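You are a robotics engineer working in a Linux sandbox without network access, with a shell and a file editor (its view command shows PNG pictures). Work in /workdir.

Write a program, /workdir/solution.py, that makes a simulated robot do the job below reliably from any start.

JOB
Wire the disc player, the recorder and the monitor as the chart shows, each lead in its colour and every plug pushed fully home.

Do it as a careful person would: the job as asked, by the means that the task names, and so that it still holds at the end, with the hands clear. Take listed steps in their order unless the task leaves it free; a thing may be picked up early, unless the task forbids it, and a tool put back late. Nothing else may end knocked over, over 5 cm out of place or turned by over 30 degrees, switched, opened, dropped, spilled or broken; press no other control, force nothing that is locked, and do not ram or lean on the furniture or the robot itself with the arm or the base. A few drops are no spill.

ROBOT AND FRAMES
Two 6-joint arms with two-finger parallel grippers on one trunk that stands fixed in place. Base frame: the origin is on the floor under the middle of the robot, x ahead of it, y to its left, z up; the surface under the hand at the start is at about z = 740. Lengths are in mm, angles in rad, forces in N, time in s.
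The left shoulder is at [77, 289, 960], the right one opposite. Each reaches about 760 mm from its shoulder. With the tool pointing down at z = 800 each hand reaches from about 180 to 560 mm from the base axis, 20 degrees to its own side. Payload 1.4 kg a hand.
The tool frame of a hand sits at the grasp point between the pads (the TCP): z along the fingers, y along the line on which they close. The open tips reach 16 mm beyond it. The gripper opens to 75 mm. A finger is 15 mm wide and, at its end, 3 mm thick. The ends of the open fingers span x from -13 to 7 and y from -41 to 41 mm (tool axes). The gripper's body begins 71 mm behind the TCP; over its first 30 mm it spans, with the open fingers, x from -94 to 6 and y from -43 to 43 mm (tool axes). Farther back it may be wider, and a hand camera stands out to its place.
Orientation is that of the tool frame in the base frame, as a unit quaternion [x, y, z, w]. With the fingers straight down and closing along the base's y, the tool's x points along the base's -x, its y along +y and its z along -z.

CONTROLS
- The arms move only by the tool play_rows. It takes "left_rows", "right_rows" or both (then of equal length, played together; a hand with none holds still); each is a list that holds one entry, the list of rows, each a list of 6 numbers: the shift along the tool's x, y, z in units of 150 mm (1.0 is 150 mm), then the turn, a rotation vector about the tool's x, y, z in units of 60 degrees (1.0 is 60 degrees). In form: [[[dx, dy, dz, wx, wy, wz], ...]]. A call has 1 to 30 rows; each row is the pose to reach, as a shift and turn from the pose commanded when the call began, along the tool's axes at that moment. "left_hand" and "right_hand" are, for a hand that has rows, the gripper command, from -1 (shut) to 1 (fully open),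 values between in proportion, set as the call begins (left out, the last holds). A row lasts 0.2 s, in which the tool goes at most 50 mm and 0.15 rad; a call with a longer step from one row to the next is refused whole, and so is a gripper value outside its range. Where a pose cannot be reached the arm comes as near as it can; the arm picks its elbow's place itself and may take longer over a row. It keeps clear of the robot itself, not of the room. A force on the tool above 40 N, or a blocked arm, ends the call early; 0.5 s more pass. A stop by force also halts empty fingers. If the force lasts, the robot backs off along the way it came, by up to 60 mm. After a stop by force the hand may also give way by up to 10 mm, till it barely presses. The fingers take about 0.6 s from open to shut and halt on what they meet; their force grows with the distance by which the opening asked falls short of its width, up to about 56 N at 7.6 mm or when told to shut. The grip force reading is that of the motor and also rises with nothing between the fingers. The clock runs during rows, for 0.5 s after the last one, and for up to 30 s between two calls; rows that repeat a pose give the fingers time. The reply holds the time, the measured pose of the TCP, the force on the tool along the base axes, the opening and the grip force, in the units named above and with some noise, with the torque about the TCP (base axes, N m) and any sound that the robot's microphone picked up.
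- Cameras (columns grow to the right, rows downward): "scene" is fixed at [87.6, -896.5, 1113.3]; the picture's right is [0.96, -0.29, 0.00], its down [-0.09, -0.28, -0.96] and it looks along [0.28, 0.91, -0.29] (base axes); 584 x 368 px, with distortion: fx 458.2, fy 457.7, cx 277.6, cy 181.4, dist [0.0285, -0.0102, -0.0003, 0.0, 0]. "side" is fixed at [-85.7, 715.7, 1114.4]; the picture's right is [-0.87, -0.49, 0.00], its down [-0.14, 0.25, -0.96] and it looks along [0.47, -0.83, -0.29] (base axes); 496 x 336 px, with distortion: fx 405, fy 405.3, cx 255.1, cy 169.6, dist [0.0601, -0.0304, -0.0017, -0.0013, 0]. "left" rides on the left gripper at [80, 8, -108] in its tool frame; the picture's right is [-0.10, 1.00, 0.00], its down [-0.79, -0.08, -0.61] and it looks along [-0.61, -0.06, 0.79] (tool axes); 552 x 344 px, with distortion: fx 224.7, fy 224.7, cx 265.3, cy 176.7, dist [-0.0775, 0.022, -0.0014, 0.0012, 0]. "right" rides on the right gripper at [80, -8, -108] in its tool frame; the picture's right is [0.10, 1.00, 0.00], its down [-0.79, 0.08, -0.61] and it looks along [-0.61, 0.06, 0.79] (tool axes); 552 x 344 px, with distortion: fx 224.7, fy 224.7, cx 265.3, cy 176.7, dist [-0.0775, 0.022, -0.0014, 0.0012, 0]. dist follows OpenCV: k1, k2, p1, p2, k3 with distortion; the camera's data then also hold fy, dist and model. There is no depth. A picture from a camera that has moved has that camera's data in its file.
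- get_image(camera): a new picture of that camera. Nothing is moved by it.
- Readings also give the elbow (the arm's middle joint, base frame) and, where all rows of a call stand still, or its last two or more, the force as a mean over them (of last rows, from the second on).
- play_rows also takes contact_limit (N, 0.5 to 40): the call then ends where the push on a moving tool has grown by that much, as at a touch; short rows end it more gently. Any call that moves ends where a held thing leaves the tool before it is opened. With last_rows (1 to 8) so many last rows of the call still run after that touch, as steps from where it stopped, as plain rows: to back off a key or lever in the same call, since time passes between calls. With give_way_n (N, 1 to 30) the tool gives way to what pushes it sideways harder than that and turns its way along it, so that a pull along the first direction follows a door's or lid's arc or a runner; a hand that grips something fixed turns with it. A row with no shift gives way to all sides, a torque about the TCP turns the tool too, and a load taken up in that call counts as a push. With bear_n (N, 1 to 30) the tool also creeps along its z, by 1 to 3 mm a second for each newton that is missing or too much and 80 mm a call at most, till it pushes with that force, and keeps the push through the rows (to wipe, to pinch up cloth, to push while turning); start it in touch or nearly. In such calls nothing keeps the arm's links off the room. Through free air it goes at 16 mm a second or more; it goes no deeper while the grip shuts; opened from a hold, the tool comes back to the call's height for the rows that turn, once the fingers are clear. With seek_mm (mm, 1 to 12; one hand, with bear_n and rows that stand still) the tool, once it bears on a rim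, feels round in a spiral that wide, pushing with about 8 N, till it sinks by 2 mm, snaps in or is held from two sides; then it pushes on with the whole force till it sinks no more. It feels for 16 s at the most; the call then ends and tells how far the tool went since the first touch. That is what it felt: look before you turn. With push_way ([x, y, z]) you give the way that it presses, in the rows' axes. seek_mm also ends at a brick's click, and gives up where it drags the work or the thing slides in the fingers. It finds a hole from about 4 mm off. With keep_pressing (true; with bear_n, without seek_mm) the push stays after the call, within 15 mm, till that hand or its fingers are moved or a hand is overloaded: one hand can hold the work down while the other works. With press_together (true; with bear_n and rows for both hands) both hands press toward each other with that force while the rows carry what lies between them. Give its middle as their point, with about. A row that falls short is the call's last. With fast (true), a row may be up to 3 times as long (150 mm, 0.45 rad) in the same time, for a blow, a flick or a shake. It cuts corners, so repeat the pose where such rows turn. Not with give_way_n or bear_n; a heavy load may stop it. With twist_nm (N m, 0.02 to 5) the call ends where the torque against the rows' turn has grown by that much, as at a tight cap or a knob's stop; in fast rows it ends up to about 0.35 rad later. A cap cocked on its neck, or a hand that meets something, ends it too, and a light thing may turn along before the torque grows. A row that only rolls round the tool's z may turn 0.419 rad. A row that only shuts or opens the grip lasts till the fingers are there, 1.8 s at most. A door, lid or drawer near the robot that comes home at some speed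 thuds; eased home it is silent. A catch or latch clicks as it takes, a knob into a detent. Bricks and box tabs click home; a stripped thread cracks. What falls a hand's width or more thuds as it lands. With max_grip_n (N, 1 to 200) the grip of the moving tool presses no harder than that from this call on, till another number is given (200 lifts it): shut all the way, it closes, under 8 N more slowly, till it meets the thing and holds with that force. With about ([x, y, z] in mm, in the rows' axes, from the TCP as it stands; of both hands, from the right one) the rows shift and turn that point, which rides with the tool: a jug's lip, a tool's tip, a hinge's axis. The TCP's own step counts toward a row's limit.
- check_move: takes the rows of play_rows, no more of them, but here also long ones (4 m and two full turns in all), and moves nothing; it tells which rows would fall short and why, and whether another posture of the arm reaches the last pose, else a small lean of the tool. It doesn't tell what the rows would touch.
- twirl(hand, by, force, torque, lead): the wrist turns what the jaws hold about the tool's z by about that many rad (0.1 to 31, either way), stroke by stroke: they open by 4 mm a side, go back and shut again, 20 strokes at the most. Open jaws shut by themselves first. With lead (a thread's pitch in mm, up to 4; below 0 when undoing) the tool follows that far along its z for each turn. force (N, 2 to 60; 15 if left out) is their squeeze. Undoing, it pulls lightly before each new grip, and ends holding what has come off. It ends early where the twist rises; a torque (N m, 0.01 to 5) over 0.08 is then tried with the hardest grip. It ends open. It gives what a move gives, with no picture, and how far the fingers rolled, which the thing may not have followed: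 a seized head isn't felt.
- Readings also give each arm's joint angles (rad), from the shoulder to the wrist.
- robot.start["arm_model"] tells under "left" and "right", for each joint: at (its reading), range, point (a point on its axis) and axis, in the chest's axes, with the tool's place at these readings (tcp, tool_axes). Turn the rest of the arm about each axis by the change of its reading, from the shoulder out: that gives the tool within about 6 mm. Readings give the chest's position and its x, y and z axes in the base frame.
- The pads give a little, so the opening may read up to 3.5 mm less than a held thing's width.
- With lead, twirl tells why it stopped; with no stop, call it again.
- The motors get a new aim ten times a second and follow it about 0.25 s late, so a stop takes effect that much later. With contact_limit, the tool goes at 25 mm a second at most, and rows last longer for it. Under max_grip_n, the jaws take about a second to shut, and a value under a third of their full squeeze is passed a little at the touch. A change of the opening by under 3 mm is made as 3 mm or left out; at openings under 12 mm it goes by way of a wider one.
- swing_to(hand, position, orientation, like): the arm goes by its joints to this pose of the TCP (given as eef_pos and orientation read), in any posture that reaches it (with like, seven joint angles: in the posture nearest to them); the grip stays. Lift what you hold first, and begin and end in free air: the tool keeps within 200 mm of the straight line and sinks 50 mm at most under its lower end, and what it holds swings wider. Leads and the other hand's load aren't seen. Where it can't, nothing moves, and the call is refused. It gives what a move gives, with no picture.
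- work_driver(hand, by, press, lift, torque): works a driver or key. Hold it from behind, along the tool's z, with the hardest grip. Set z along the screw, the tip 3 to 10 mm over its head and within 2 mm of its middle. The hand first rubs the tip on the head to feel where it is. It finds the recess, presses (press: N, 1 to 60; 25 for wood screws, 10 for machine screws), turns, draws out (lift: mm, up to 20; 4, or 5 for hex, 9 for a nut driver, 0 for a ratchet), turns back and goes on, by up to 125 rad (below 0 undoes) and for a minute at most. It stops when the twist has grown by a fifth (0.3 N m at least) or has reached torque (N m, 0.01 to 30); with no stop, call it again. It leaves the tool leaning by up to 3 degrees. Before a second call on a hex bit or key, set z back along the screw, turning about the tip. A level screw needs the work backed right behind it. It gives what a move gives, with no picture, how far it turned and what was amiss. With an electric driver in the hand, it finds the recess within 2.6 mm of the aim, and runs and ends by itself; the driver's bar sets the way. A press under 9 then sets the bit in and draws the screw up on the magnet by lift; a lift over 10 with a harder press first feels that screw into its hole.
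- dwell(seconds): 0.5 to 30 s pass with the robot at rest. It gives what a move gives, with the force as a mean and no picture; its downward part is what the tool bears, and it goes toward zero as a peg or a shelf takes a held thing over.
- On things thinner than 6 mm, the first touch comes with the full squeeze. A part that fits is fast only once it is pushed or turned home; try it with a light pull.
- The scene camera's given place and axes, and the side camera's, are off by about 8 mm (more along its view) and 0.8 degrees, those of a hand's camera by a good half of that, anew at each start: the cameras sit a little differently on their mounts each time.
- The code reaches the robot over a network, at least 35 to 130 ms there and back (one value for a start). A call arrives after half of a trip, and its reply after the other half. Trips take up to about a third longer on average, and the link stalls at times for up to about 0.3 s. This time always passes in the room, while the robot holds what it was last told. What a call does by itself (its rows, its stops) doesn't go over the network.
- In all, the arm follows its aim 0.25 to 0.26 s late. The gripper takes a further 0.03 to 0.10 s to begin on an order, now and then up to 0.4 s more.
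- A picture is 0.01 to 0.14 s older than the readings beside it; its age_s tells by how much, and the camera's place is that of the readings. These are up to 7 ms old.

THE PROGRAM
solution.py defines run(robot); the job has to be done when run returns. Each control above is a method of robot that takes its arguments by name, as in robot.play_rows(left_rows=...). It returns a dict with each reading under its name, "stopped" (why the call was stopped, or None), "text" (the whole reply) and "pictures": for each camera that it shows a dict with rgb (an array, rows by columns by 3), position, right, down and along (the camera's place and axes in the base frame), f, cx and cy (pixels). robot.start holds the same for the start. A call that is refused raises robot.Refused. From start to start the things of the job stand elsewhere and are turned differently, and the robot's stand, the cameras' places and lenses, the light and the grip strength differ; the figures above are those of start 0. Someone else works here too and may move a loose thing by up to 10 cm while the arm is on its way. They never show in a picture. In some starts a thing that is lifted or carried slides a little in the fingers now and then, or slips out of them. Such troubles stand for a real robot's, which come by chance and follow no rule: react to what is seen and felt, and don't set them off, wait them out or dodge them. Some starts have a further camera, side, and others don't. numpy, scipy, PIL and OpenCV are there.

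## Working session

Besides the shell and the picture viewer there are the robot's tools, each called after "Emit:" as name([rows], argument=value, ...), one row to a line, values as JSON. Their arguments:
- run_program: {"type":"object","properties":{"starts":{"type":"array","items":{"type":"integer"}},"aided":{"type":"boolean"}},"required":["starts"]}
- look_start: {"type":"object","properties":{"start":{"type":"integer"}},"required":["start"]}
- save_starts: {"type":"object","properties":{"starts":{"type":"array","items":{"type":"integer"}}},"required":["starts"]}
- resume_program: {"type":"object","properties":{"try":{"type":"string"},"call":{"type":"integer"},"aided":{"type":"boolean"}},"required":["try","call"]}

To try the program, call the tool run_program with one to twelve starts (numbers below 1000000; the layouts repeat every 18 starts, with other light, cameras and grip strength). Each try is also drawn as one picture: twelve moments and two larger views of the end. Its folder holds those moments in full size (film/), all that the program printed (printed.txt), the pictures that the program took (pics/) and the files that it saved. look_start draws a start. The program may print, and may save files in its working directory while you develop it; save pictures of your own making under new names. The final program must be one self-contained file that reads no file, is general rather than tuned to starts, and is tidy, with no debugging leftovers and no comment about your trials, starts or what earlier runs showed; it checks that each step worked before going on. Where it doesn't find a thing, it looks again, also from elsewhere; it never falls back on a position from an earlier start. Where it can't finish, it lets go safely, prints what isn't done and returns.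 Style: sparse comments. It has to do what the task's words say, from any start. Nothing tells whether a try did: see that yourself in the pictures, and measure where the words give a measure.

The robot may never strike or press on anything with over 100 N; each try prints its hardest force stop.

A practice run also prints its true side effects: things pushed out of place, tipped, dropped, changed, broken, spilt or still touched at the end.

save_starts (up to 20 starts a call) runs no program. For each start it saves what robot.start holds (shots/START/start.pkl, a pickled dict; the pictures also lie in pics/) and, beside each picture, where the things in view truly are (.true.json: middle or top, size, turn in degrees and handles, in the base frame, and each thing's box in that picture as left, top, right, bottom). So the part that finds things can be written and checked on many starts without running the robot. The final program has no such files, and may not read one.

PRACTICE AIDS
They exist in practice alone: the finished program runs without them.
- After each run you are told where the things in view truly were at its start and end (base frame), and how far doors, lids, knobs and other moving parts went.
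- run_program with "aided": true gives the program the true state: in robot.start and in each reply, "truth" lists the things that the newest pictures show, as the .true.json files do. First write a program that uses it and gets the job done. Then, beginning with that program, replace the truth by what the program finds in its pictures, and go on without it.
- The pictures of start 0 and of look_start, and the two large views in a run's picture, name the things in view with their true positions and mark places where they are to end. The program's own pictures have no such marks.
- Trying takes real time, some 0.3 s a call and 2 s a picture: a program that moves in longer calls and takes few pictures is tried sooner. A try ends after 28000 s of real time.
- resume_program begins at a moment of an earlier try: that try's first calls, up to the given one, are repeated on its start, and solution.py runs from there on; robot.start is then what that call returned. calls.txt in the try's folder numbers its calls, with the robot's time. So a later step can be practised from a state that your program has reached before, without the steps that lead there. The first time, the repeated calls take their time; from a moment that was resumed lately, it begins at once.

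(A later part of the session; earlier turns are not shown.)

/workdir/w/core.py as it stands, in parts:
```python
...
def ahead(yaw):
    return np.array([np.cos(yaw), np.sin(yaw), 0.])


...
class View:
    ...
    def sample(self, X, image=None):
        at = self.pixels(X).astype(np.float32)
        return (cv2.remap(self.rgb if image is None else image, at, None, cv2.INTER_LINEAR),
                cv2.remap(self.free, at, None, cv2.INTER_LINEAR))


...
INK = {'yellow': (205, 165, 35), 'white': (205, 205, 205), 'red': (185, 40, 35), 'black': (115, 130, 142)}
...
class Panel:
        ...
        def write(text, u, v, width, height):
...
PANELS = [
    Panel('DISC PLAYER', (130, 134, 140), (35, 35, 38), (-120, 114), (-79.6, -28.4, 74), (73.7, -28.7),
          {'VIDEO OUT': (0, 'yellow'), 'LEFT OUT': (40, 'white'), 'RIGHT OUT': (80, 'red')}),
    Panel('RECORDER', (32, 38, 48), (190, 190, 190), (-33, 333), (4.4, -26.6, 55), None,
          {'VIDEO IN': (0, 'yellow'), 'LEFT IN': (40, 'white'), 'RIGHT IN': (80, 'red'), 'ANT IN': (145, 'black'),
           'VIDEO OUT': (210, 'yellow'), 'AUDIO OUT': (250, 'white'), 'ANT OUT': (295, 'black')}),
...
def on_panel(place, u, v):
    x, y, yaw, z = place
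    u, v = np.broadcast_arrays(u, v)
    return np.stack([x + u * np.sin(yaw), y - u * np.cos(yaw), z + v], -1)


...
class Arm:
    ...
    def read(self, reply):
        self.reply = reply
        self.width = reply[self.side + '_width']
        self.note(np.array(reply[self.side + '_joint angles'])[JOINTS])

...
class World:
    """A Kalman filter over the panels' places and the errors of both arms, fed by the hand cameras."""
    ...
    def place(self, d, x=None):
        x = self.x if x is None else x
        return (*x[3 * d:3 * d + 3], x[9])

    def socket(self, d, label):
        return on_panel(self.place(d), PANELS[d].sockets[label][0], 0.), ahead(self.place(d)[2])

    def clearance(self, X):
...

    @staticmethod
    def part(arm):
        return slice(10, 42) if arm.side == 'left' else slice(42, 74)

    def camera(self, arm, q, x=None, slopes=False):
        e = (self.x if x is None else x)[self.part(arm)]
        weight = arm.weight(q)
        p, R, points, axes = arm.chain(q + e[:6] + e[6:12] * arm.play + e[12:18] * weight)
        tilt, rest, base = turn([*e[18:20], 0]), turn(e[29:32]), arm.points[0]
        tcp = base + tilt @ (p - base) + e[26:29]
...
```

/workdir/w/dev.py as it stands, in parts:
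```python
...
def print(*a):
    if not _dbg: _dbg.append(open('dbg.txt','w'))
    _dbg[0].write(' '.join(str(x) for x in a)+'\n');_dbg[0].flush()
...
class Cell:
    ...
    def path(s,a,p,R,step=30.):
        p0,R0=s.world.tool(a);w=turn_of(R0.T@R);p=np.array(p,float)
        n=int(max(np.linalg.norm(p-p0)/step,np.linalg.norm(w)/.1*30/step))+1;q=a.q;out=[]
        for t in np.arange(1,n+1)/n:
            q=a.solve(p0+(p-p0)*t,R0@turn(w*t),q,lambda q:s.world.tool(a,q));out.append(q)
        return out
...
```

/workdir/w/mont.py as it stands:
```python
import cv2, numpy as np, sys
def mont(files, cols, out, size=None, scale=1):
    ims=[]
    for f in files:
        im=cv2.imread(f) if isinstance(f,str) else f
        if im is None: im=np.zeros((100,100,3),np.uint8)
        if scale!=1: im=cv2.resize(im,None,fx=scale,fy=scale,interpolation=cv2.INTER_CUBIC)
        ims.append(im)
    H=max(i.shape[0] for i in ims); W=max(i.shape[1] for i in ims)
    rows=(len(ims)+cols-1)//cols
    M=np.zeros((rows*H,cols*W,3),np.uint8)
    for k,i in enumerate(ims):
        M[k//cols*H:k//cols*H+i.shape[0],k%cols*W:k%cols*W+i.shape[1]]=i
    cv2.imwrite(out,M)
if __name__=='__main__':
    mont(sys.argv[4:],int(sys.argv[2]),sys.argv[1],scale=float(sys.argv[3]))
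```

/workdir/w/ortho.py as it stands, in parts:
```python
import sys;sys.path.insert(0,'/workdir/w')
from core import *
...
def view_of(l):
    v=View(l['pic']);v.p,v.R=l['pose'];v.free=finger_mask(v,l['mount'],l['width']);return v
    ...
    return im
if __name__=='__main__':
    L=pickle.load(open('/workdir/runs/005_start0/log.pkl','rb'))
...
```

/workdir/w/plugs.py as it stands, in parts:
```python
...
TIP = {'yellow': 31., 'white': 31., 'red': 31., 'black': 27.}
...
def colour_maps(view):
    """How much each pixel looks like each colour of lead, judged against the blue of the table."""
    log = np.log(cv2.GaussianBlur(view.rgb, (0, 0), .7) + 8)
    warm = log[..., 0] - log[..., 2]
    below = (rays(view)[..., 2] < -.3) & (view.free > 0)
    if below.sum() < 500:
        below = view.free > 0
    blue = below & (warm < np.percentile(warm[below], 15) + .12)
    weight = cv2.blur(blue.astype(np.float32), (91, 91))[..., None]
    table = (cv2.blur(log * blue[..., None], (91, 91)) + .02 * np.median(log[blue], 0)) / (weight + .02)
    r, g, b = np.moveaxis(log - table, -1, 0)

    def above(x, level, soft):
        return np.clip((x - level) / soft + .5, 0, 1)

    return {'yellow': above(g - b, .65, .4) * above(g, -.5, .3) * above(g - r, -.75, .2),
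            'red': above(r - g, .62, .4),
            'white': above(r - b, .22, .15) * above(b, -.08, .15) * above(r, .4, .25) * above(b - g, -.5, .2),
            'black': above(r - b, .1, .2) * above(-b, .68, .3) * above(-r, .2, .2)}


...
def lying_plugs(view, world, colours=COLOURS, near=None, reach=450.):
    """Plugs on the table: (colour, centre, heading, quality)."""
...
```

Emit:
run_program(starts=[13,14,15,16,17,0], aided=true)

```text
start 13: the program ran to its end; ended at 33 s after 17 calls; force stops 0; side effects: none; picture: runs/010_start13/film.png
truly, at the start (base frame, mm): yellow lead middle [261.0, 393.0, 743.0]; yellow plug middle [370.0, 424.0, 746.0], turned -95.0 degrees; yellow plug middle [363.0, 344.0, 746.0], turned -95.0 degrees; white lead middle [254.0, 123.0, 746.0]; white plug middle [355.0, 165.0, 747.0], turned -88.0 degrees; white plug middle [356.0, 85.0, 747.0], turned -89.0 degrees; red lead middle [332.0, 179.0, 744.0]; red plug middle [427.0, 242.0, 746.0], turned -78.0 degrees; red plug middle [441.0, 165.0, 746.0], turned -75.0 degrees; black lead middle [334.0, 88.0, 744.0]; black plug middle [441.0, 77.0, 746.0], turned -114.0 degrees; black plug middle [404.0, 8.0, 746.0], turned -118.0 degrees; yellow lead middle [295.0, -242.0, 743.0]; yellow plug middle [407.0, -250.0, 746.0], turned -115.0 degrees; yellow plug middle [373.0, -323.0, 746.0], turned -115.0 degrees; white lead middle [314.0, -117.0, 743.0]
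truly, at the end (base frame, mm): yellow lead middle [261.0, 393.0, 743.0]; yellow plug middle [370.0, 424.0, 746.0], turned -95.0 degrees; yellow plug middle [363.0, 344.0, 746.0], turned -95.0 degrees; white lead middle [254.0, 123.0, 746.0]; white plug middle [355.0, 165.0, 747.0], turned -88.0 degrees; white plug middle [356.0, 85.0, 747.0], turned -89.0 degrees; red lead middle [332.0, 179.0, 744.0]; red plug middle [427.0, 242.0, 746.0], turned -78.0 degrees; red plug middle [441.0, 165.0, 746.0], turned -75.0 degrees; black lead middle [334.0, 88.0, 744.0]; black plug middle [441.0, 77.0, 746.0], turned -114.0 degrees; black plug middle [404.0, 8.0, 746.0], turned -118.0 degrees; yellow lead middle [295.0, -242.0, 743.0]; yellow plug middle [407.0, -250.0, 746.0], turned -115.0 degrees; yellow plug middle [373.0, -323.0, 746.0], turned -115.0 degrees; white lead middle [314.0, -117.0, 743.0]

start 14: the program ran to its end; ended at 33 s after 17 calls; force stops 0; side effects: none; picture: runs/010_start14/film.png
truly, at the start (base frame, mm): yellow lead middle [286.0, 409.0, 743.0]; yellow plug middle [398.0, 419.0, 746.0], turned -106.0 degrees; yellow plug middle [376.0, 342.0, 746.0], turned -106.0 degrees; white lead middle [334.0, 118.0, 743.0]; white plug middle [436.0, 158.0, 746.0], turned -89.0 degrees; white plug middle [436.0, 78.0, 746.0], turned -89.0 degrees; red lead middle [285.0, 268.0, 743.0]; red plug middle [393.0, 300.0, 746.0], turned -95.0 degrees; red plug middle [387.0, 220.0, 746.0], turned -94.0 degrees; black lead middle [362.0, -3.0, 743.0]; black plug middle [457.0, 46.0, 746.0], turned -84.0 degrees; black plug middle [465.0, -33.0, 746.0], turned -84.0 degrees; yellow lead middle [271.0, -256.0, 743.0]; yellow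 plug middle [364.0, -193.0, 746.0], turned -77.0 degrees; yellow plug middle [382.0, -271.0, 746.0], turned -77.0 degrees; white lead middle [268.0, -35.0, 743.0]
truly, at the end (base frame, mm): yellow lead middle [286.0, 409.0, 743.0]; yellow plug middle [398.0, 419.0, 746.0], turned -106.0 degrees; yellow plug middle [376.0, 342.0, 746.0], turned -106.0 degrees; white lead middle [334.0, 118.0, 743.0]; white plug middle [436.0, 158.0, 746.0], turned -89.0 degrees; white plug middle [436.0, 78.0, 746.0], turned -89.0 degrees; red lead middle [285.0, 268.0, 743.0]; red plug middle [393.0, 300.0, 746.0], turned -95.0 degrees; red plug middle [387.0, 220.0, 746.0], turned -94.0 degrees; black lead middle [362.0, -3.0, 743.0]; black plug middle [457.0, 46.0, 746.0], turned -84.0 degrees; black plug middle [465.0, -33.0, 746.0], turned -84.0 degrees; yellow lead middle [271.0, -256.0, 743.0]; yellow plug middle [364.0, -193.0, 746.0], turned -77.0 degrees; yellow plug middle [382.0, -271.0, 746.0], turned -77.0 degrees; white lead middle [268.0, -35.0, 743.0]

start 15: the program ran to its end; ended at 33 s after 17 calls; force stops 0; side effects: none; picture: runs/010_start15/film.png
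truly, at the start (base frame, mm): yellow lead middle [288.0, 301.0, 743.0]; yellow plug middle [394.0, 342.0, 746.0], turned -88.0 degrees; yellow plug middle [391.0, 261.0, 747.0], turned -90.0 degrees; white lead middle [299.0, 150.0, 744.0]; white plug middle [407.0, 166.0, 746.0], turned -103.0 degrees; white plug middle [388.0, 88.0, 747.0], turned -103.0 degrees; red lead middle [392.0, 255.0, 743.0]; red plug middle [476.0, 331.0, 746.0], turned -69.0 degrees; red plug middle [505.0, 256.0, 746.0], turned -69.0 degrees; black lead middle [362.0, 64.0, 743.0]; black plug middle [464.0, 96.0, 746.0], turned -94.0 degrees; black plug middle [458.0, 16.0, 746.0], turned -94.0 degrees; yellow lead middle [342.0, -277.0, 743.0]; yellow plug middle [433.0, -210.0, 746.0], turned -75.0 degrees; yellow plug middle [454.0, -288.0, 746.0], turned -75.0 degrees; white lead middle [385.0, -125.0, 743.0]
truly, at the end (base frame, mm): yellow lead middle [288.0, 301.0, 743.0]; yellow plug middle [394.0, 342.0, 746.0], turned -88.0 degrees; yellow plug middle [391.0, 261.0, 747.0], turned -90.0 degrees; white lead middle [299.0, 150.0, 744.0]; white plug middle [407.0, 166.0, 746.0], turned -103.0 degrees; white plug middle [388.0, 88.0, 747.0], turned -103.0 degrees; red lead middle [392.0, 255.0, 743.0]; red plug middle [476.0, 331.0, 746.0], turned -69.0 degrees; red plug middle [505.0, 256.0, 746.0], turned -69.0 degrees; black lead middle [362.0, 64.0, 743.0]; black plug middle [464.0, 96.0, 746.0], turned -94.0 degrees; black plug middle [458.0, 16.0, 746.0], turned -94.0 degrees; yellow lead middle [342.0, -277.0, 743.0]; yellow plug middle [433.0, -210.0, 746.0], turned -75.0 degrees; yellow plug middle [454.0, -288.0, 746.0], turned -75.0 degrees; white lead middle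 [385.0, -125.0, 743.0]

start 16: the program ran to its end; ended at 32 s after 17 calls; force stops 0; side effects: none; picture: runs/010_start16/film.png
truly, at the start (base frame, mm): yellow lead middle [287.0, 332.0, 743.0]; yellow plug middle [382.0, 393.0, 746.0], turned -79.0 degrees; yellow plug middle [398.0, 314.0, 746.0], turned -79.0 degrees; white lead middle [311.0, 124.0, 743.0]; white plug middle [419.0, 137.0, 746.0], turned -104.0 degrees; white plug middle [399.0, 60.0, 746.0], turned -104.0 degrees; red lead middle [353.0, 230.0, 743.0]; red plug middle [459.0, 267.0, 746.0], turned -91.0 degrees; red plug middle [457.0, 187.0, 746.0], turned -91.0 degrees; black lead middle [336.0, -88.0, 743.0]; black plug middle [404.0, -5.0, 746.0], turned -61.0 degrees; black plug middle [442.0, -75.0, 746.0], turned -61.0 degrees; yellow lead middle [374.0, -282.0, 743.0]; yellow plug middle [487.0, -290.0, 746.0], turned -115.0 degrees; yellow plug middle [453.0, -362.0, 746.0], turned -115.0 degrees; white lead middle [323.0, -218.0, 744.0]
truly, at the end (base frame, mm): yellow lead middle [287.0, 332.0, 743.0]; yellow plug middle [382.0, 393.0, 746.0], turned -79.0 degrees; yellow plug middle [398.0, 314.0, 746.0], turned -79.0 degrees; white lead middle [311.0, 124.0, 743.0]; white plug middle [419.0, 137.0, 746.0], turned -104.0 degrees; white plug middle [399.0, 60.0, 746.0], turned -104.0 degrees; red lead middle [353.0, 230.0, 743.0]; red plug middle [459.0, 267.0, 746.0], turned -91.0 degrees; red plug middle [457.0, 187.0, 746.0], turned -91.0 degrees; black lead middle [336.0, -88.0, 743.0]; black plug middle [404.0, -5.0, 746.0], turned -61.0 degrees; black plug middle [442.0, -75.0, 746.0], turned -61.0 degrees; yellow lead middle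 [374.0, -282.0, 743.0]; yellow plug middle [487.0, -290.0, 746.0], turned -115.0 degrees; yellow plug middle [453.0, -362.0, 746.0], turned -115.0 degrees; white lead middle [323.0, -218.0, 744.0]

start 17: the program ran to its end; ended at 31 s after 17 calls; force stops 0; side effects: none; picture: runs/010_start17/film.png
truly, at the start (base frame, mm): yellow lead middle [295.0, 300.0, 743.0]; yellow plug middle [407.0, 308.0, 746.0], turned -107.0 degrees; yellow plug middle [383.0, 232.0, 746.0], turned -107.0 degrees; white lead middle [289.0, 11.0, 743.0]; white plug middle [398.0, 15.0, 746.0], turned -109.0 degrees; white plug middle [372.0, -60.0, 746.0], turned -109.0 degrees; red lead middle [287.0, 182.0, 743.0]; red plug middle [399.0, 175.0, 746.0], turned -114.0 degrees; red plug middle [367.0, 102.0, 746.0], turned -114.0 degrees; black lead middle [306.0, -138.0, 743.0]; black plug middle [408.0, -106.0, 746.0], turned -94.0 degrees; black plug middle [402.0, -186.0, 746.0], turned -94.0 degrees; yellow lead middle [254.0, -459.0, 744.0]; yellow plug middle [327.0, -373.0, 747.0], turned -61.0 degrees; yellow plug middle [365.0, -444.0, 746.0], turned -62.0 degrees; white lead middle [320.0, -377.0, 743.0]
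truly, at the end (base frame, mm): yellow lead middle [295.0, 300.0, 743.0]; yellow plug middle [407.0, 308.0, 746.0], turned -107.0 degrees; yellow plug middle [383.0, 232.0, 746.0], turned -107.0 degrees; white lead middle [289.0, 11.0, 743.0]; white plug middle [398.0, 15.0, 746.0], turned -109.0 degrees; white plug middle [372.0, -60.0, 746.0], turned -109.0 degrees; red lead middle [287.0, 182.0, 743.0]; red plug middle [399.0, 175.0, 746.0], turned -114.0 degrees; red plug middle [367.0, 102.0, 746.0], turned -114.0 degrees; black lead middle [306.0, -138.0, 743.0]; black plug middle [408.0, -106.0, 746.0], turned -94.0 degrees; black plug middle [402.0, -186.0, 746.0], turned -94.0 degrees; yellow lead middle [254.0, -459.0, 744.0]; yellow plug middle [327.0, -373.0, 747.0], turned -61.0 degrees; yellow plug middle [365.0, -444.0, 746.0], turned -62.0 degrees; white lead middle [320.0, -377.0, 743.0]

start 0: the program ran to its end; ended at 33 s after 17 calls; force stops 0; side effects: none; picture: runs/010_start0/film.png
truly, at the start (base frame, mm): yellow lead middle [302.0, 311.0, 743.0]; yellow plug middle [411.0, 338.0, 746.0], turned -97.0 degrees; yellow plug middle [401.0, 259.0, 746.0], turned -97.0 degrees; white lead middle [298.0, -35.0, 744.0]; white plug middle [397.0, -16.0, 746.0], turned -108.0 degrees; white plug middle [394.0, -103.0, 746.0], turned -107.0 degrees; red lead middle [313.0, 193.0, 743.0]; red plug middle [421.0, 224.0, 746.0], turned -95.0 degrees; red plug middle [414.0, 144.0, 746.0], turned -95.0 degrees; black lead middle [336.0, -97.0, 743.0]; black plug middle [440.0, -71.0, 746.0], turned -98.0 degrees; black plug middle [429.0, -151.0, 746.0], turned -98.0 degrees; yellow lead middle [332.0, -415.0,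 743.0]; yellow plug middle [437.0, -374.0, 746.0], turned -90.0 degrees; yellow plug middle [437.0, -454.0, 746.0], turned -90.0 degrees; white lead middle [283.0, -183.0, 743.0]
truly, at the end (base frame, mm): yellow lead middle [302.0, 311.0, 743.0]; yellow plug middle [411.0, 338.0, 746.0], turned -97.0 degrees; yellow plug middle [401.0, 259.0, 746.0], turned -97.0 degrees; white lead middle [298.0, -35.0, 744.0]; white plug middle [397.0, -16.0, 746.0], turned -108.0 degrees; white plug middle [394.0, -103.0, 746.0], turned -107.0 degrees; red lead middle [313.0, 193.0, 743.0]; red plug middle [421.0, 224.0, 746.0], turned -95.0 degrees; red plug middle [414.0, 144.0, 746.0], turned -95.0 degrees; black lead middle [336.0, -97.0, 743.0]; black plug middle [440.0, -71.0, 746.0], turned -98.0 degrees; black plug middle [429.0, -151.0, 746.0], turned -98.0 degrees; yellow lead middle [332.0, -415.0, 743.0]; yellow plug middle [437.0, -374.0, 746.0], turned -90.0 degrees; yellow plug middle [437.0, -454.0, 746.0], turned -90.0 degrees; white lead middle [283.0, -183.0, 743.0]
```

```bash
cd /workdir; tail -qn1 runs/010_start*/dbg.txt; cat > w/top.py <<'E'
import sys;sys.path.insert(0,'/workdir/w')
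from plugs import *
from ortho import *
import glob
def logs(k): return pickle.load(open(glob.glob('/workdir/runs/0[01][90]_start%d/log.pkl'%k)[0],'rb'))
def mosaic(L,s=.62,views=None):
    Y,Xx=np.meshgrid(np.arange(620,-600,-1/s),np.arange(640,150,-1/s));X=np.stack([Xx,Y,0*Y+744],-1)
    best=np.zeros(Y.shape);im=np.zeros(Y.shape+(3,))
    for l in L:
        v=view_of(l);c,f=v.sample(X);D=X-v.p;r=np.linalg.norm(D,axis=-1);w=f*(f>.99)*(-D[...,2]/r)/r*((D@v.R[:,2])/r>.55)
        im[w>best]=c[w>best];best=np.maximum(best,w)
    return np.clip(im[...,::-1]*1.3,0,255).astype(np.uint8).copy()
if __name__=='__main__':
  for n,ks in enumerate((range(0,10),range(10,18))):
    out=[]
    for k in ks:
        L=logs(k);im=mosaic([L[i] for i in(2,3,6,7)],.72);w=World();w.x=L[-1]['x']
        for d in range(3):
            for lab,(u,col) in PANELS[d].sockets.items():
                p=w.socket(d,lab)[0];cv2.circle(im,(int((620-p[1])*.72),int((640-p[0])*.72)),5,INK[col][::-1],-1)
        cv2.putText(im,str(k),(5,20),0,.7,(0,255,0),2);out.append(im)
    mont(out,2,'/workdir/w/%s.png'%'ab'[n])
E
python w/top.py
```

```text
[ 479.94  289.21    5.35  502.37  115.9    -0.4   511.64 -284.98   -2.94  785.38]
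[ 524.15  360.92    0.27  507.12  191.76   -3.77  460.58 -200.41   -5.01  785.4 ]
[ 512.63  382.09    2.52  502.91  211.84   -0.61  532.35 -184.66   -2.05  785.1 ]
[ 547.17  383.35    0.61  542.54  212.4    -1.16  562.6  -185.68   -4.99  785.46]
[ 566.6   308.26   -3.41  522.01  141.47   -3.34  527.9  -254.95   -4.24  784.93]
[ 502.93  241.64    0.43  455.03   70.57    1.61  503.39 -322.37   -0.23  785.14]
```

View /workdir/w/a.png

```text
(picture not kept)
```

View /workdir/w/b.png

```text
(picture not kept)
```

```bash
cd /workdir && python - <<'E'
s=open('w/core.py').read()
a=s.index('    def clearance(self, X):');b=s.index('    @staticmethod\n    def part(arm)')
s=s[:a]+'''    def clearance(self, X):
        """How far points lie in front of the row of devices."""
        corners = np.array([on_panel(self.place(d), u, 0.) for d in range(3) for u in PANELS[d].span])
        corners = corners[np.argsort(corners[:, 1])]
        beyond = np.maximum(np.maximum(corners[0, 1] - X[..., 1], X[..., 1] - corners[-1, 1]), 0)
        return np.interp(X[..., 1], corners[:, 1], corners[:, 0]) - X[..., 0] + beyond

'''+s[b:]
open('w/core.py','w').write(s)
s=open('w/plugs.py').read()
s=s.replace("above(g - b, .75, .4)","above(g - b, .65, .4)").replace("above(r - g, .8, .4)","above(r - g, .62, .4)").replace("above(r, .3, .2)","above(r, .4, .25)").replace("above(-b, .75, .3)","above(-b, .68, .3)")
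open('w/plugs.py','w').write(s)
E
cat > w/t3.py <<'E'
import sys;sys.path.insert(0,'/workdir/w')
from top import *
from multiprocessing import Pool
np.set_printoptions(precision=1,suppress=True,linewidth=200)
def one(k):
    L=logs(k);T={}
    for l in L:
        for t in l['truth']:
            if 'plug' in t['name']: T[tuple(t['centre'])]=t
    rows=[]
    for i,l in enumerate(L):
        w=World();w.x=l['x'].copy();w.x[:9]=np.where(np.repeat([abs(l['x'][0]-520)+abs(l['x'][2])>1e-9,True,abs(l['x'][6]-520)>1e-9],3),l['x'][:9],L[-1]['x'][:9]);v=view_of(l)
        for f in lying_plugs(v,w):
            best=None
            for t in T.values():
                if t['name']!=f[0]+' plug': continue
                yaw=np.radians(t['yaw']+90)
                if np.cos(yaw)<0: yaw+=np.pi
                c=np.array(t['centre'])-ahead(yaw)*(TIP[f[0]]-(26 if f[0]=='black' else 28))
                if best is None or np.linalg.norm(c-f[1])<np.linalg.norm(best[0]): best=(f[1]-c,(np.degrees(f[2]-yaw)+180)%360-180)
            rows.append((k,i,f[0],f[1],*best,f[3],f[4],np.linalg.norm(f[1]-v.p),v.p[2]-746))
    return rows,len(T)
if __name__=='__main__':
    R=Pool(2).map(one,range(18));pickle.dump(R,open('/workdir/w/det.pkl','wb'))
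    for k,(rows,n) in enumerate(R):
        s='%d truth %d '%(k,n)
        for i in range(8):
            g=[r[4] for r in rows if r[1]==i and np.linalg.norm(r[4])<40]
            s+=' %d:%s'%(len(g),np.median(g,0)[:2].round() if g else '')
        print(s)
        for r in rows:
            if np.linalg.norm(r[4])>=40 and not(r[2]=='white' and n<12 and r[3][1]<40 and r[7]>.8): print('     FP',r[1:4],'q %.2f s %.2f r %.0f h %.0f'%r[6:])
    A=[r for rows,n in R for r in rows if np.linalg.norm(r[4])<40]
    for lo,hi in((0,1.5),(1.5,2),(2,2.5),(2.5,3),(3,4.1)):
        e=np.array([r[5] for r in A if lo<=r[8]/r[9]<hi]);f=abs(e)>90
        print(lo,hi,len(e),'flips',f.sum(),'rms',e[~f].std(),'max',abs(e[~f]).max())
    for r in A:
        if abs(r[5])>25 and r[8]/r[9]<2.5: print(r[:3],r[3],r[4],'%.0f q %.2f s %.2f r %.0f h %.0f'%r[5:])
E
time python w/t3.py
```

```text
0 truth 10  8:[  7. -11.] 6:[ 0. -3.] 7:[-2. -5.] 5:[-1. -6.] 8:[-1. -2.] 6:[ 0. -3.] 8:[-0. -1.] 6:[-2. -1.]
     FP (2, 'black', array([ 189.8, -109.7,  746.7])) q 0.60 s 0.69 r 385 h 275
1 truth 10  8:[-11.   6.] 5:[-16.   7.] 8:[-14.   6.] 5:[-15.   4.] 7:[-17.   6.] 6:[-16.   5.] 9:[-17.   5.] 6:[-17.   4.]
     FP (6, 'white', array([ 572.5, -605.2,  746.8])) q 0.54 s 0.65 r 635 h 282
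2 truth 10  10:[-9. -0.] 8:[-15.   4.] 8:[-15.   5.] 8:[-14.   4.] 9:[-11.   7.] 4:[-8.  9.] 7:[-11.   9.] 3:[-7.  9.]
     FP (2, 'black', array([ 223.5, -143. ,  746.6])) q 0.60 s 0.86 r 405 h 277
     FP (7, 'black', array([ 236.4, -237.8,  746.7])) q 0.58 s 0.92 r 291 h 238
     FP (7, 'black', array([ 235.2, -153.6,  746.7])) q 0.77 s 0.84 r 346 h 238
3 truth 10  8:[21.  4.] 7:[22.  0.] 8:[22.  1.] 6:[23.  1.] 8:[14. -5.] 6:[ 2. -9.] 9:[ 4. -8.] 5:[-3. -7.]
     FP (2, 'black', array([214.1,  91.7, 746.6])) q 0.63 s 0.84 r 284 h 278
     FP (6, 'white', array([ 574.5, -567.4,  746.9])) q 0.54 s 0.66 r 615 h 282
     FP (6, 'black', array([195.5, -68.6, 746.9])) q 0.66 s 0.75 r 295 h 282
4 truth 10  7:[-1.  4.] 8:[1. 2.] 8:[0. 2.] 6:[0. 2.] 8:[3. 4.] 4:[-3.  2.] 8:[-0.  2.] 3:[0. 4.]
5 truth 10  9:[1. 2.] 6:[ 1. -2.] 7:[-0.  1.] 6:[-0. -2.] 8:[-8. -6.] 7:[-20. -15.] 9:[-14. -13.] 6:[-23. -13.]
     FP (3, 'black', array([283.6, 634.3, 746.6])) q 0.77 s 0.86 r 341 h 244
     FP (3, 'black', array([390. ,  56.6, 746.6])) q 0.81 s 0.65 r 463 h 244
     FP (3, 'black', array([360.7, 672.1, 746.6])) q 0.54 s 0.62 r 390 h 244
     FP (6, 'red', array([220.6,  62. , 747. ])) q 0.54 s 0.65 r 364 h 287
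6 truth 10  9:[-5. -9.] 8:[-15.  -1.] 8:[-16.  -2.] 8:[-17.  -3.] 8:[-23.  -3.] 5:[-27.  -5.] 10:[-23.  -5.] 4:[-27.  -5.]
     FP (6, 'yellow', array([348.3, 289.6, 747. ])) q 0.65 s 0.61 r 543 h 277
7 truth 10  7:[-4. -2.] 8:[-4. -0.] 8:[-6. -2.] 8:[-7. -0.] 8:[-4.  3.] 4:[-8. -1.] 8:[-7.  2.] 3:[-12.   0.]
8 truth 10  10:[-20.  -0.] 7:[-19.  -4.] 9:[-20.  -3.] 6:[-18.  -5.] 10:[-14.   6.] 5:[-15.   5.] 8:[-16.   6.] 4:[-15.   4.]
     FP (2, 'black', array([222.6, 106.1, 746.7])) q 0.58 s 0.90 r 279 h 275
     FP (6, 'black', array([ 228.3, -313.1,  746.9])) q 0.60 s 0.64 r 317 h 280
9 truth 10  9:[  6. -25.] 8:[-14. -14.] 8:[-16. -18.] 8:[-17. -20.] 10:[-15.  -9.] 4:[-21. -10.] 9:[-17.  -7.] 3:[-20.  -6.]
     FP (3, 'black', array([300.5, 150.9, 746.6])) q 0.62 s 0.66 r 360 h 245
     FP (3, 'black', array([298.7, 659.3, 746.6])) q 0.71 s 0.58 r 366 h 245
     FP (4, 'black', array([318.1, 147.8, 746.7])) q 0.81 s 0.63 r 308 h 186
     FP (6, 'white', array([442.9, -90.9, 747. ])) q 0.82 s 0.77 r 370 h 284
     FP (6, 'red', array([226.4, 174.1, 747. ])) q 0.77 s 0.70 r 441 h 284
     FP (6, 'black', array([211.7, -73. , 747. ])) q 0.62 s 0.75 r 297 h 284
10 truth 10  9:[25.  2.] 8:[26. -1.] 8:[26. -0.] 7:[26.  0.] 9:[ 11. -17.] 6:[ -1. -26.] 9:[ 12. -22.] 4:[ -3. -28.]
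     FP (0, 'red', array([355.8, 209.1, 746.7])) q 0.73 s 0.74 r 296 h 184
     FP (1, 'black', array([379.8, -32.2, 746.7])) q 1.00 s 0.92 r 353 h 178
     FP (2, 'black', array([264.5, -59.1, 746.6])) q 0.58 s 0.81 r 362 h 287
     FP (2, 'black', array([259.6, -42.8, 746.6])) q 0.73 s 0.71 r 352 h 287
     FP (2, 'black', array([ 270.1, -196.6,  746.6])) q 0.53 s 0.68 r 458 h 287
     FP (3, 'black', array([246.8, 155.3, 746.6])) q 0.58 s 0.96 r 358 h 247
     FP (3, 'black', array([280.6, 657.8, 746.6])) q 0.65 s 0.74 r 359 h 247
     FP (3, 'black', array([337. , 650.2, 746.6])) q 0.62 s 0.57 r 371 h 247
     FP (4, 'red', array([351.7, 187.2, 746.7])) q 0.73 s 0.82 r 340 h 183
     FP (6, 'white', array([ 364. , -142.3,  747.1])) q 0.59 s 0.69 r 319 h 284
     FP (6, 'red', array([354.5, 187.4, 747.1])) q 0.65 s 0.67 r 466 h 284
     FP (6, 'black', array([ 224.9, -316. ,  747.1])) q 0.71 s 0.58 r 325 h 284
11 truth 10  9:[-8.  3.] 7:[-8.  0.] 8:[-8.  3.] 5:[-9.  0.] 9:[ 1. 14.] 7:[ 1. 12.] 9:[-1. 12.] 6:[ 2. 12.]
     FP (1, 'black', array([379.6,  43. , 746.4])) q 0.81 s 0.60 r 299 h 181
     FP (3, 'black', array([389.2,  50.7, 746.6])) q 0.69 s 0.60 r 463 h 245
     FP (7, 'black', array([ 241. , -181.9,  746.7])) q 0.85 s 0.97 r 330 h 238
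12 truth 10  8:[-2. -7.] 8:[ 2. -9.] 9:[ 0. -8.] 8:[ 2. -7.] 7:[-2. -6.] 3:[-7. -7.] 7:[-1. -8.] 2:[-4. -5.]
     FP (3, 'black', array([241.1, 160.5, 746.4])) q 0.75 s 0.77 r 345 h 241
     FP (3, 'black', array([241.2, 178.6, 746.4])) q 0.58 s 0.77 r 332 h 241
     FP (3, 'black', array([240.4, 195.6, 746.4])) q 0.58 s 0.73 r 321 h 241
13 truth 10  7:[ 8. -7.] 8:[ 9. -9.] 8:[ 9. -8.] 7:[ 9. -8.] 7:[  0. -13.] 4:[-15. -19.] 8:[ -3. -17.] 3:[-18. -14.]
     FP (2, 'black', array([ 198.7, -102.7,  746.6])) q 0.55 s 0.97 r 375 h 271
     FP (4, 'red', array([327.3, 125. , 746.6])) q 0.54 s 0.76 r 292 h 186
14 truth 10  8:[-9.  4.] 7:[-7.  1.] 9:[-8.  3.] 6:[-8.  3.] 7:[-9. -1.] 4:[-13.  -5.] 8:[-13.  -2.] 3:[-17.  -3.]
     FP (1, 'white', array([369.2,  -2.9, 746.5])) q 0.65 s 0.62 r 320 h 171
     FP (6, 'black', array([224.4, -63.2, 746.6])) q 0.52 s 0.66 r 297 h 282
     FP (7, 'white', array([371.2,  12. , 746.6])) q 0.71 s 0.63 r 506 h 242
15 truth 10  10:[-7. -4.] 8:[-10.  -3.] 9:[-9. -3.] 7:[-11.  -4.] 9:[-8. -2.] 4:[-16.  -5.] 8:[-11.  -3.] 2:[-17.  -4.]
     FP (3, 'black', array([367.8, 100.7, 746.6])) q 0.62 s 0.77 r 428 h 242
     FP (3, 'black', array([334.5, 669.1, 746.6])) q 0.58 s 0.76 r 373 h 242
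     FP (3, 'black', array([284. , 670.3, 746.6])) q 0.55 s 0.63 r 359 h 242
16 truth 10  9:[6. 2.] 7:[12. -6.] 7:[ 9. -5.] 7:[12. -6.] 9:[ -0. -17.] 5:[-10. -22.] 8:[ -5. -21.] 5:[-11. -21.]
     FP (3, 'black', array([249.1, 167.1, 746.4])) q 0.74 s 0.79 r 340 h 239
     FP (3, 'black', array([296.6, 648.4, 746.4])) q 0.54 s 0.78 r 350 h 239
17 truth 10  8:[4. 4.] 5:[2. 4.] 8:[3. 3.] 4:[2. 2.] 8:[3. 6.] 6:[6. 2.] 9:[3. 4.] 6:[3. 3.]
0 1.5 361 flips 0 rms 1.891213004332987 max 8.43484288545622
1.5 2 457 flips 11 rms 3.5648741753020383 max 28.879633432126866
2 2.5 160 flips 37 rms 7.528768184936974 max 30.038238995346262
2.5 3 28 flips 18 rms 9.949953634873646 max 21.26097952574628
3 4.1 2 flips 1 rms 0.0 max 8.412419560640188
(0, 0, 'yellow') [427.1 328.9 746.7] [19.  -9.4  0.7] -178 q 0.81 s 0.71 r 401 h 175
(1, 5, 'white') [364.8  21.1 746.6] [-20.6   8.7   0.6] 177 q 0.90 s 0.77 r 337 h 178
(1, 7, 'white') [325.  -42.9 746.8] [-22.4  14.7   0.8] 165 q 0.63 s 0.88 r 452 h 240
(1, 7, 'white') [367.7  24.  746.8] [-17.7  11.5   0.8] 167 q 0.66 s 0.56 r 519 h 240
(2, 2, 'yellow') [ 470.1 -250.3  746.6] [-18.    1.6   0.6] -180 q 0.77 s 0.71 r 548 h 277
(2, 4, 'yellow') [ 476.7 -246.3  746.6] [-11.4   5.5   0.6] 174 q 0.77 s 0.79 r 395 h 184
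(2, 4, 'red') [452.7 236.  746.6] [-15.3   7.8   0.6] -172 q 0.88 s 0.79 r 421 h 184
(2, 5, 'black') [385.9  25.1 746.7] [-4.2  7.7  0.7] 29 q 0.54 s 0.63 r 343 h 177
(3, 0, 'yellow') [446.2 347.5 746.7] [16.1  9.   0.7] -153 q 0.80 s 0.68 r 433 h 185
(3, 7, 'black') [384.3 -71.7 746.7] [-2.8 -7.1  0.7] 162 q 0.77 s 0.71 r 451 h 239
(4, 5, 'black') [420.8  48.8 746.9] [-8.3  1.5  0.9] -173 q 0.73 s 0.68 r 383 h 177
(5, 1, 'yellow') [492.9 376.3 746.6] [-1.3  2.3  0.6] -179 q 0.88 s 0.85 r 370 h 183
(6, 1, 'black') [371.4 -13.  746.6] [-21.6   1.1  -0.4] 161 q 0.70 s 0.67 r 338 h 184
(6, 3, 'black') [381.8 -16.2 746.6] [-11.2  -2.1  -0.4] 115 q 0.71 s 0.56 r 518 h 247
(6, 4, 'yellow') [387.5 212.1 746.7] [-22.5  -6.5   0.7] -176 q 0.92 s 0.86 r 379 h 176
(6, 4, 'red') [376.5 248.8 746.7] [-23.6  -5.7   0.7] -168 q 0.88 s 0.81 r 402 h 176
(6, 6, 'yellow') [376.  292.7 747. ] [-22.   -4.8   1. ] 180 q 0.81 s 0.79 r 553 h 277
(8, 0, 'yellow') [469.5 312.1 746.5] [-21.5   0.    0.5] -176 q 0.81 s 0.87 r 414 h 181
(8, 0, 'yellow') [ 423.4 -194.   746.5] [-19.7   0.6   0.5] 174 q 0.92 s 0.84 r 381 h 181
(8, 1, 'black') [376.9  -6.3 746.5] [-26.1  -0.1   0.5] -176 q 0.87 s 0.63 r 328 h 172
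(8, 4, 'red') [463.3 182.3 746.8] [-18.7   6.2   0.8] -174 q 0.96 s 0.86 r 404 h 184
(8, 4, 'red') [463.8 264.2 746.8] [-19.2   8.1   0.8] -172 q 0.88 s 0.79 r 457 h 184
(9, 0, 'yellow') [462.2 321.2 746.6] [ 21.2 -25.    0.6] 177 q 0.81 s 0.73 r 425 h 186
(9, 4, 'yellow') [417.3 257.  746.7] [-17.7  -9.2   0.7] -173 q 0.69 s 0.75 r 433 h 186
(9, 4, 'red') [347.7 211.6 746.7] [-19.5  -4.5   0.7] 175 q 0.85 s 0.69 r 366 h 186
(9, 4, 'black') [459.3  30.2 746.7] [-19.7 -10.9   0.7] 178 q 0.81 s 0.71 r 338 h 186
(9, 6, 'yellow') [416.1 259.6 747. ] [-18.9  -6.6   1. ] 178 q 0.81 s 0.73 r 548 h 284
(10, 0, 'yellow') [ 471.6 -284.6  746.7] [25.3 -2.4  0.7] -177 q 0.85 s 0.64 r 455 h 184
(10, 1, 'black') [454.   -3.5 746.7] [18.9 -2.1  0.7] 160 q 0.62 s 0.70 r 378 h 178
(10, 2, 'yellow') [ 470.  -286.6  746.6] [23.7 -4.5  0.6] -179 q 0.73 s 0.65 r 587 h 287
(10, 3, 'black') [456.7  -2.1 746.6] [21.6 -0.7  0.6] -172 q 0.77 s 0.61 r 546 h 247
(10, 4, 'yellow') [ 470.4 -373.9  746.7] [ -7.8 -18.7   0.7] 173 q 0.77 s 0.66 r 439 h 183
(10, 4, 'red') [454.9 217.8 746.7] [11.4 -9.8  0.7] 174 q 0.54 s 0.61 r 413 h 183
(10, 6, 'red') [456.6 211.7 747.1] [ 13.1 -15.9   1.1] 173 q 0.77 s 0.63 r 522 h 284
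(10, 6, 'red') [504.7 275.8 747.1] [ 15.2 -17.9   1.1] -180 q 0.77 s 0.58 r 591 h 284
(11, 5, 'yellow') [ 502.5 -476.4  746.8] [ 4.5 12.7  0.8] 175 q 0.88 s 0.82 r 424 h 177
(11, 7, 'red') [369.9  -9.3 746.7] [-8.5 19.2  0.7] 167 q 0.62 s 0.65 r 492 h 238
(12, 0, 'red') [417.2 330.5 746.6] [-6.2  1.   0.6] 174 q 0.69 s 0.64 r 408 h 184
(12, 1, 'yellow') [457.6 528.1 746.5] [  5.6 -10.4   0.5] -176 q 0.92 s 0.88 r 434 h 177
(12, 4, 'red') [379.  260.1 746.5] [-5.4  0.7  0.5] 180 q 0.73 s 0.62 r 404 h 189
(13, 7, 'black') [390.9  -5.7 746.9] [-12.2 -14.2   0.9] 159 q 0.77 s 0.70 r 501 h 239
(14, 0, 'yellow') [ 392.3 -272.2  746.5] [13.3 -0.5  0.5] -28 q 0.58 s 0.59 r 417 h 179
(14, 3, 'black') [449.6 -30.9 746.5] [-14.5   2.2   0.5] 177 q 0.77 s 0.68 r 550 h 233
(14, 4, 'red') [390.8 300.4 746.5] [0.8 0.1 0.5] 30 q 0.68 s 0.69 r 443 h 186
(15, 3, 'black') [436.8  16.  746.6] [-20.2  -0.1   0.6] 164 q 0.65 s 0.75 r 520 h 242
(15, 5, 'black') [442.3  91.3 746.7] [-20.7  -4.8   0.7] -172 q 0.62 s 0.75 r 425 h 177
(15, 7, 'black') [438.1  12.2 747. ] [-18.9  -3.9   1. ] -173 q 0.73 s 0.72 r 535 h 238
(16, 3, 'black') [411.5 -12.4 746.4] [ 8.4 -6.9  0.4] -167 q 0.95 s 0.61 r 521 h 239
(16, 4, 'red') [458.  168.6 746.2] [  4.  -18.4   0.2] -177 q 0.81 s 0.83 r 401 h 191
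(16, 4, 'red') [463.8 250.4 746.2] [  7.8 -16.7   0.2] -178 q 0.81 s 0.74 r 458 h 191
(17, 7, 'white') [391.8  28.4 746.6] [-3.4 12.4  0.6] 166 q 0.58 s 0.77 r 533 h 238
real	0m46.227s
user	1m29.002s
sys	0m0.184s
```

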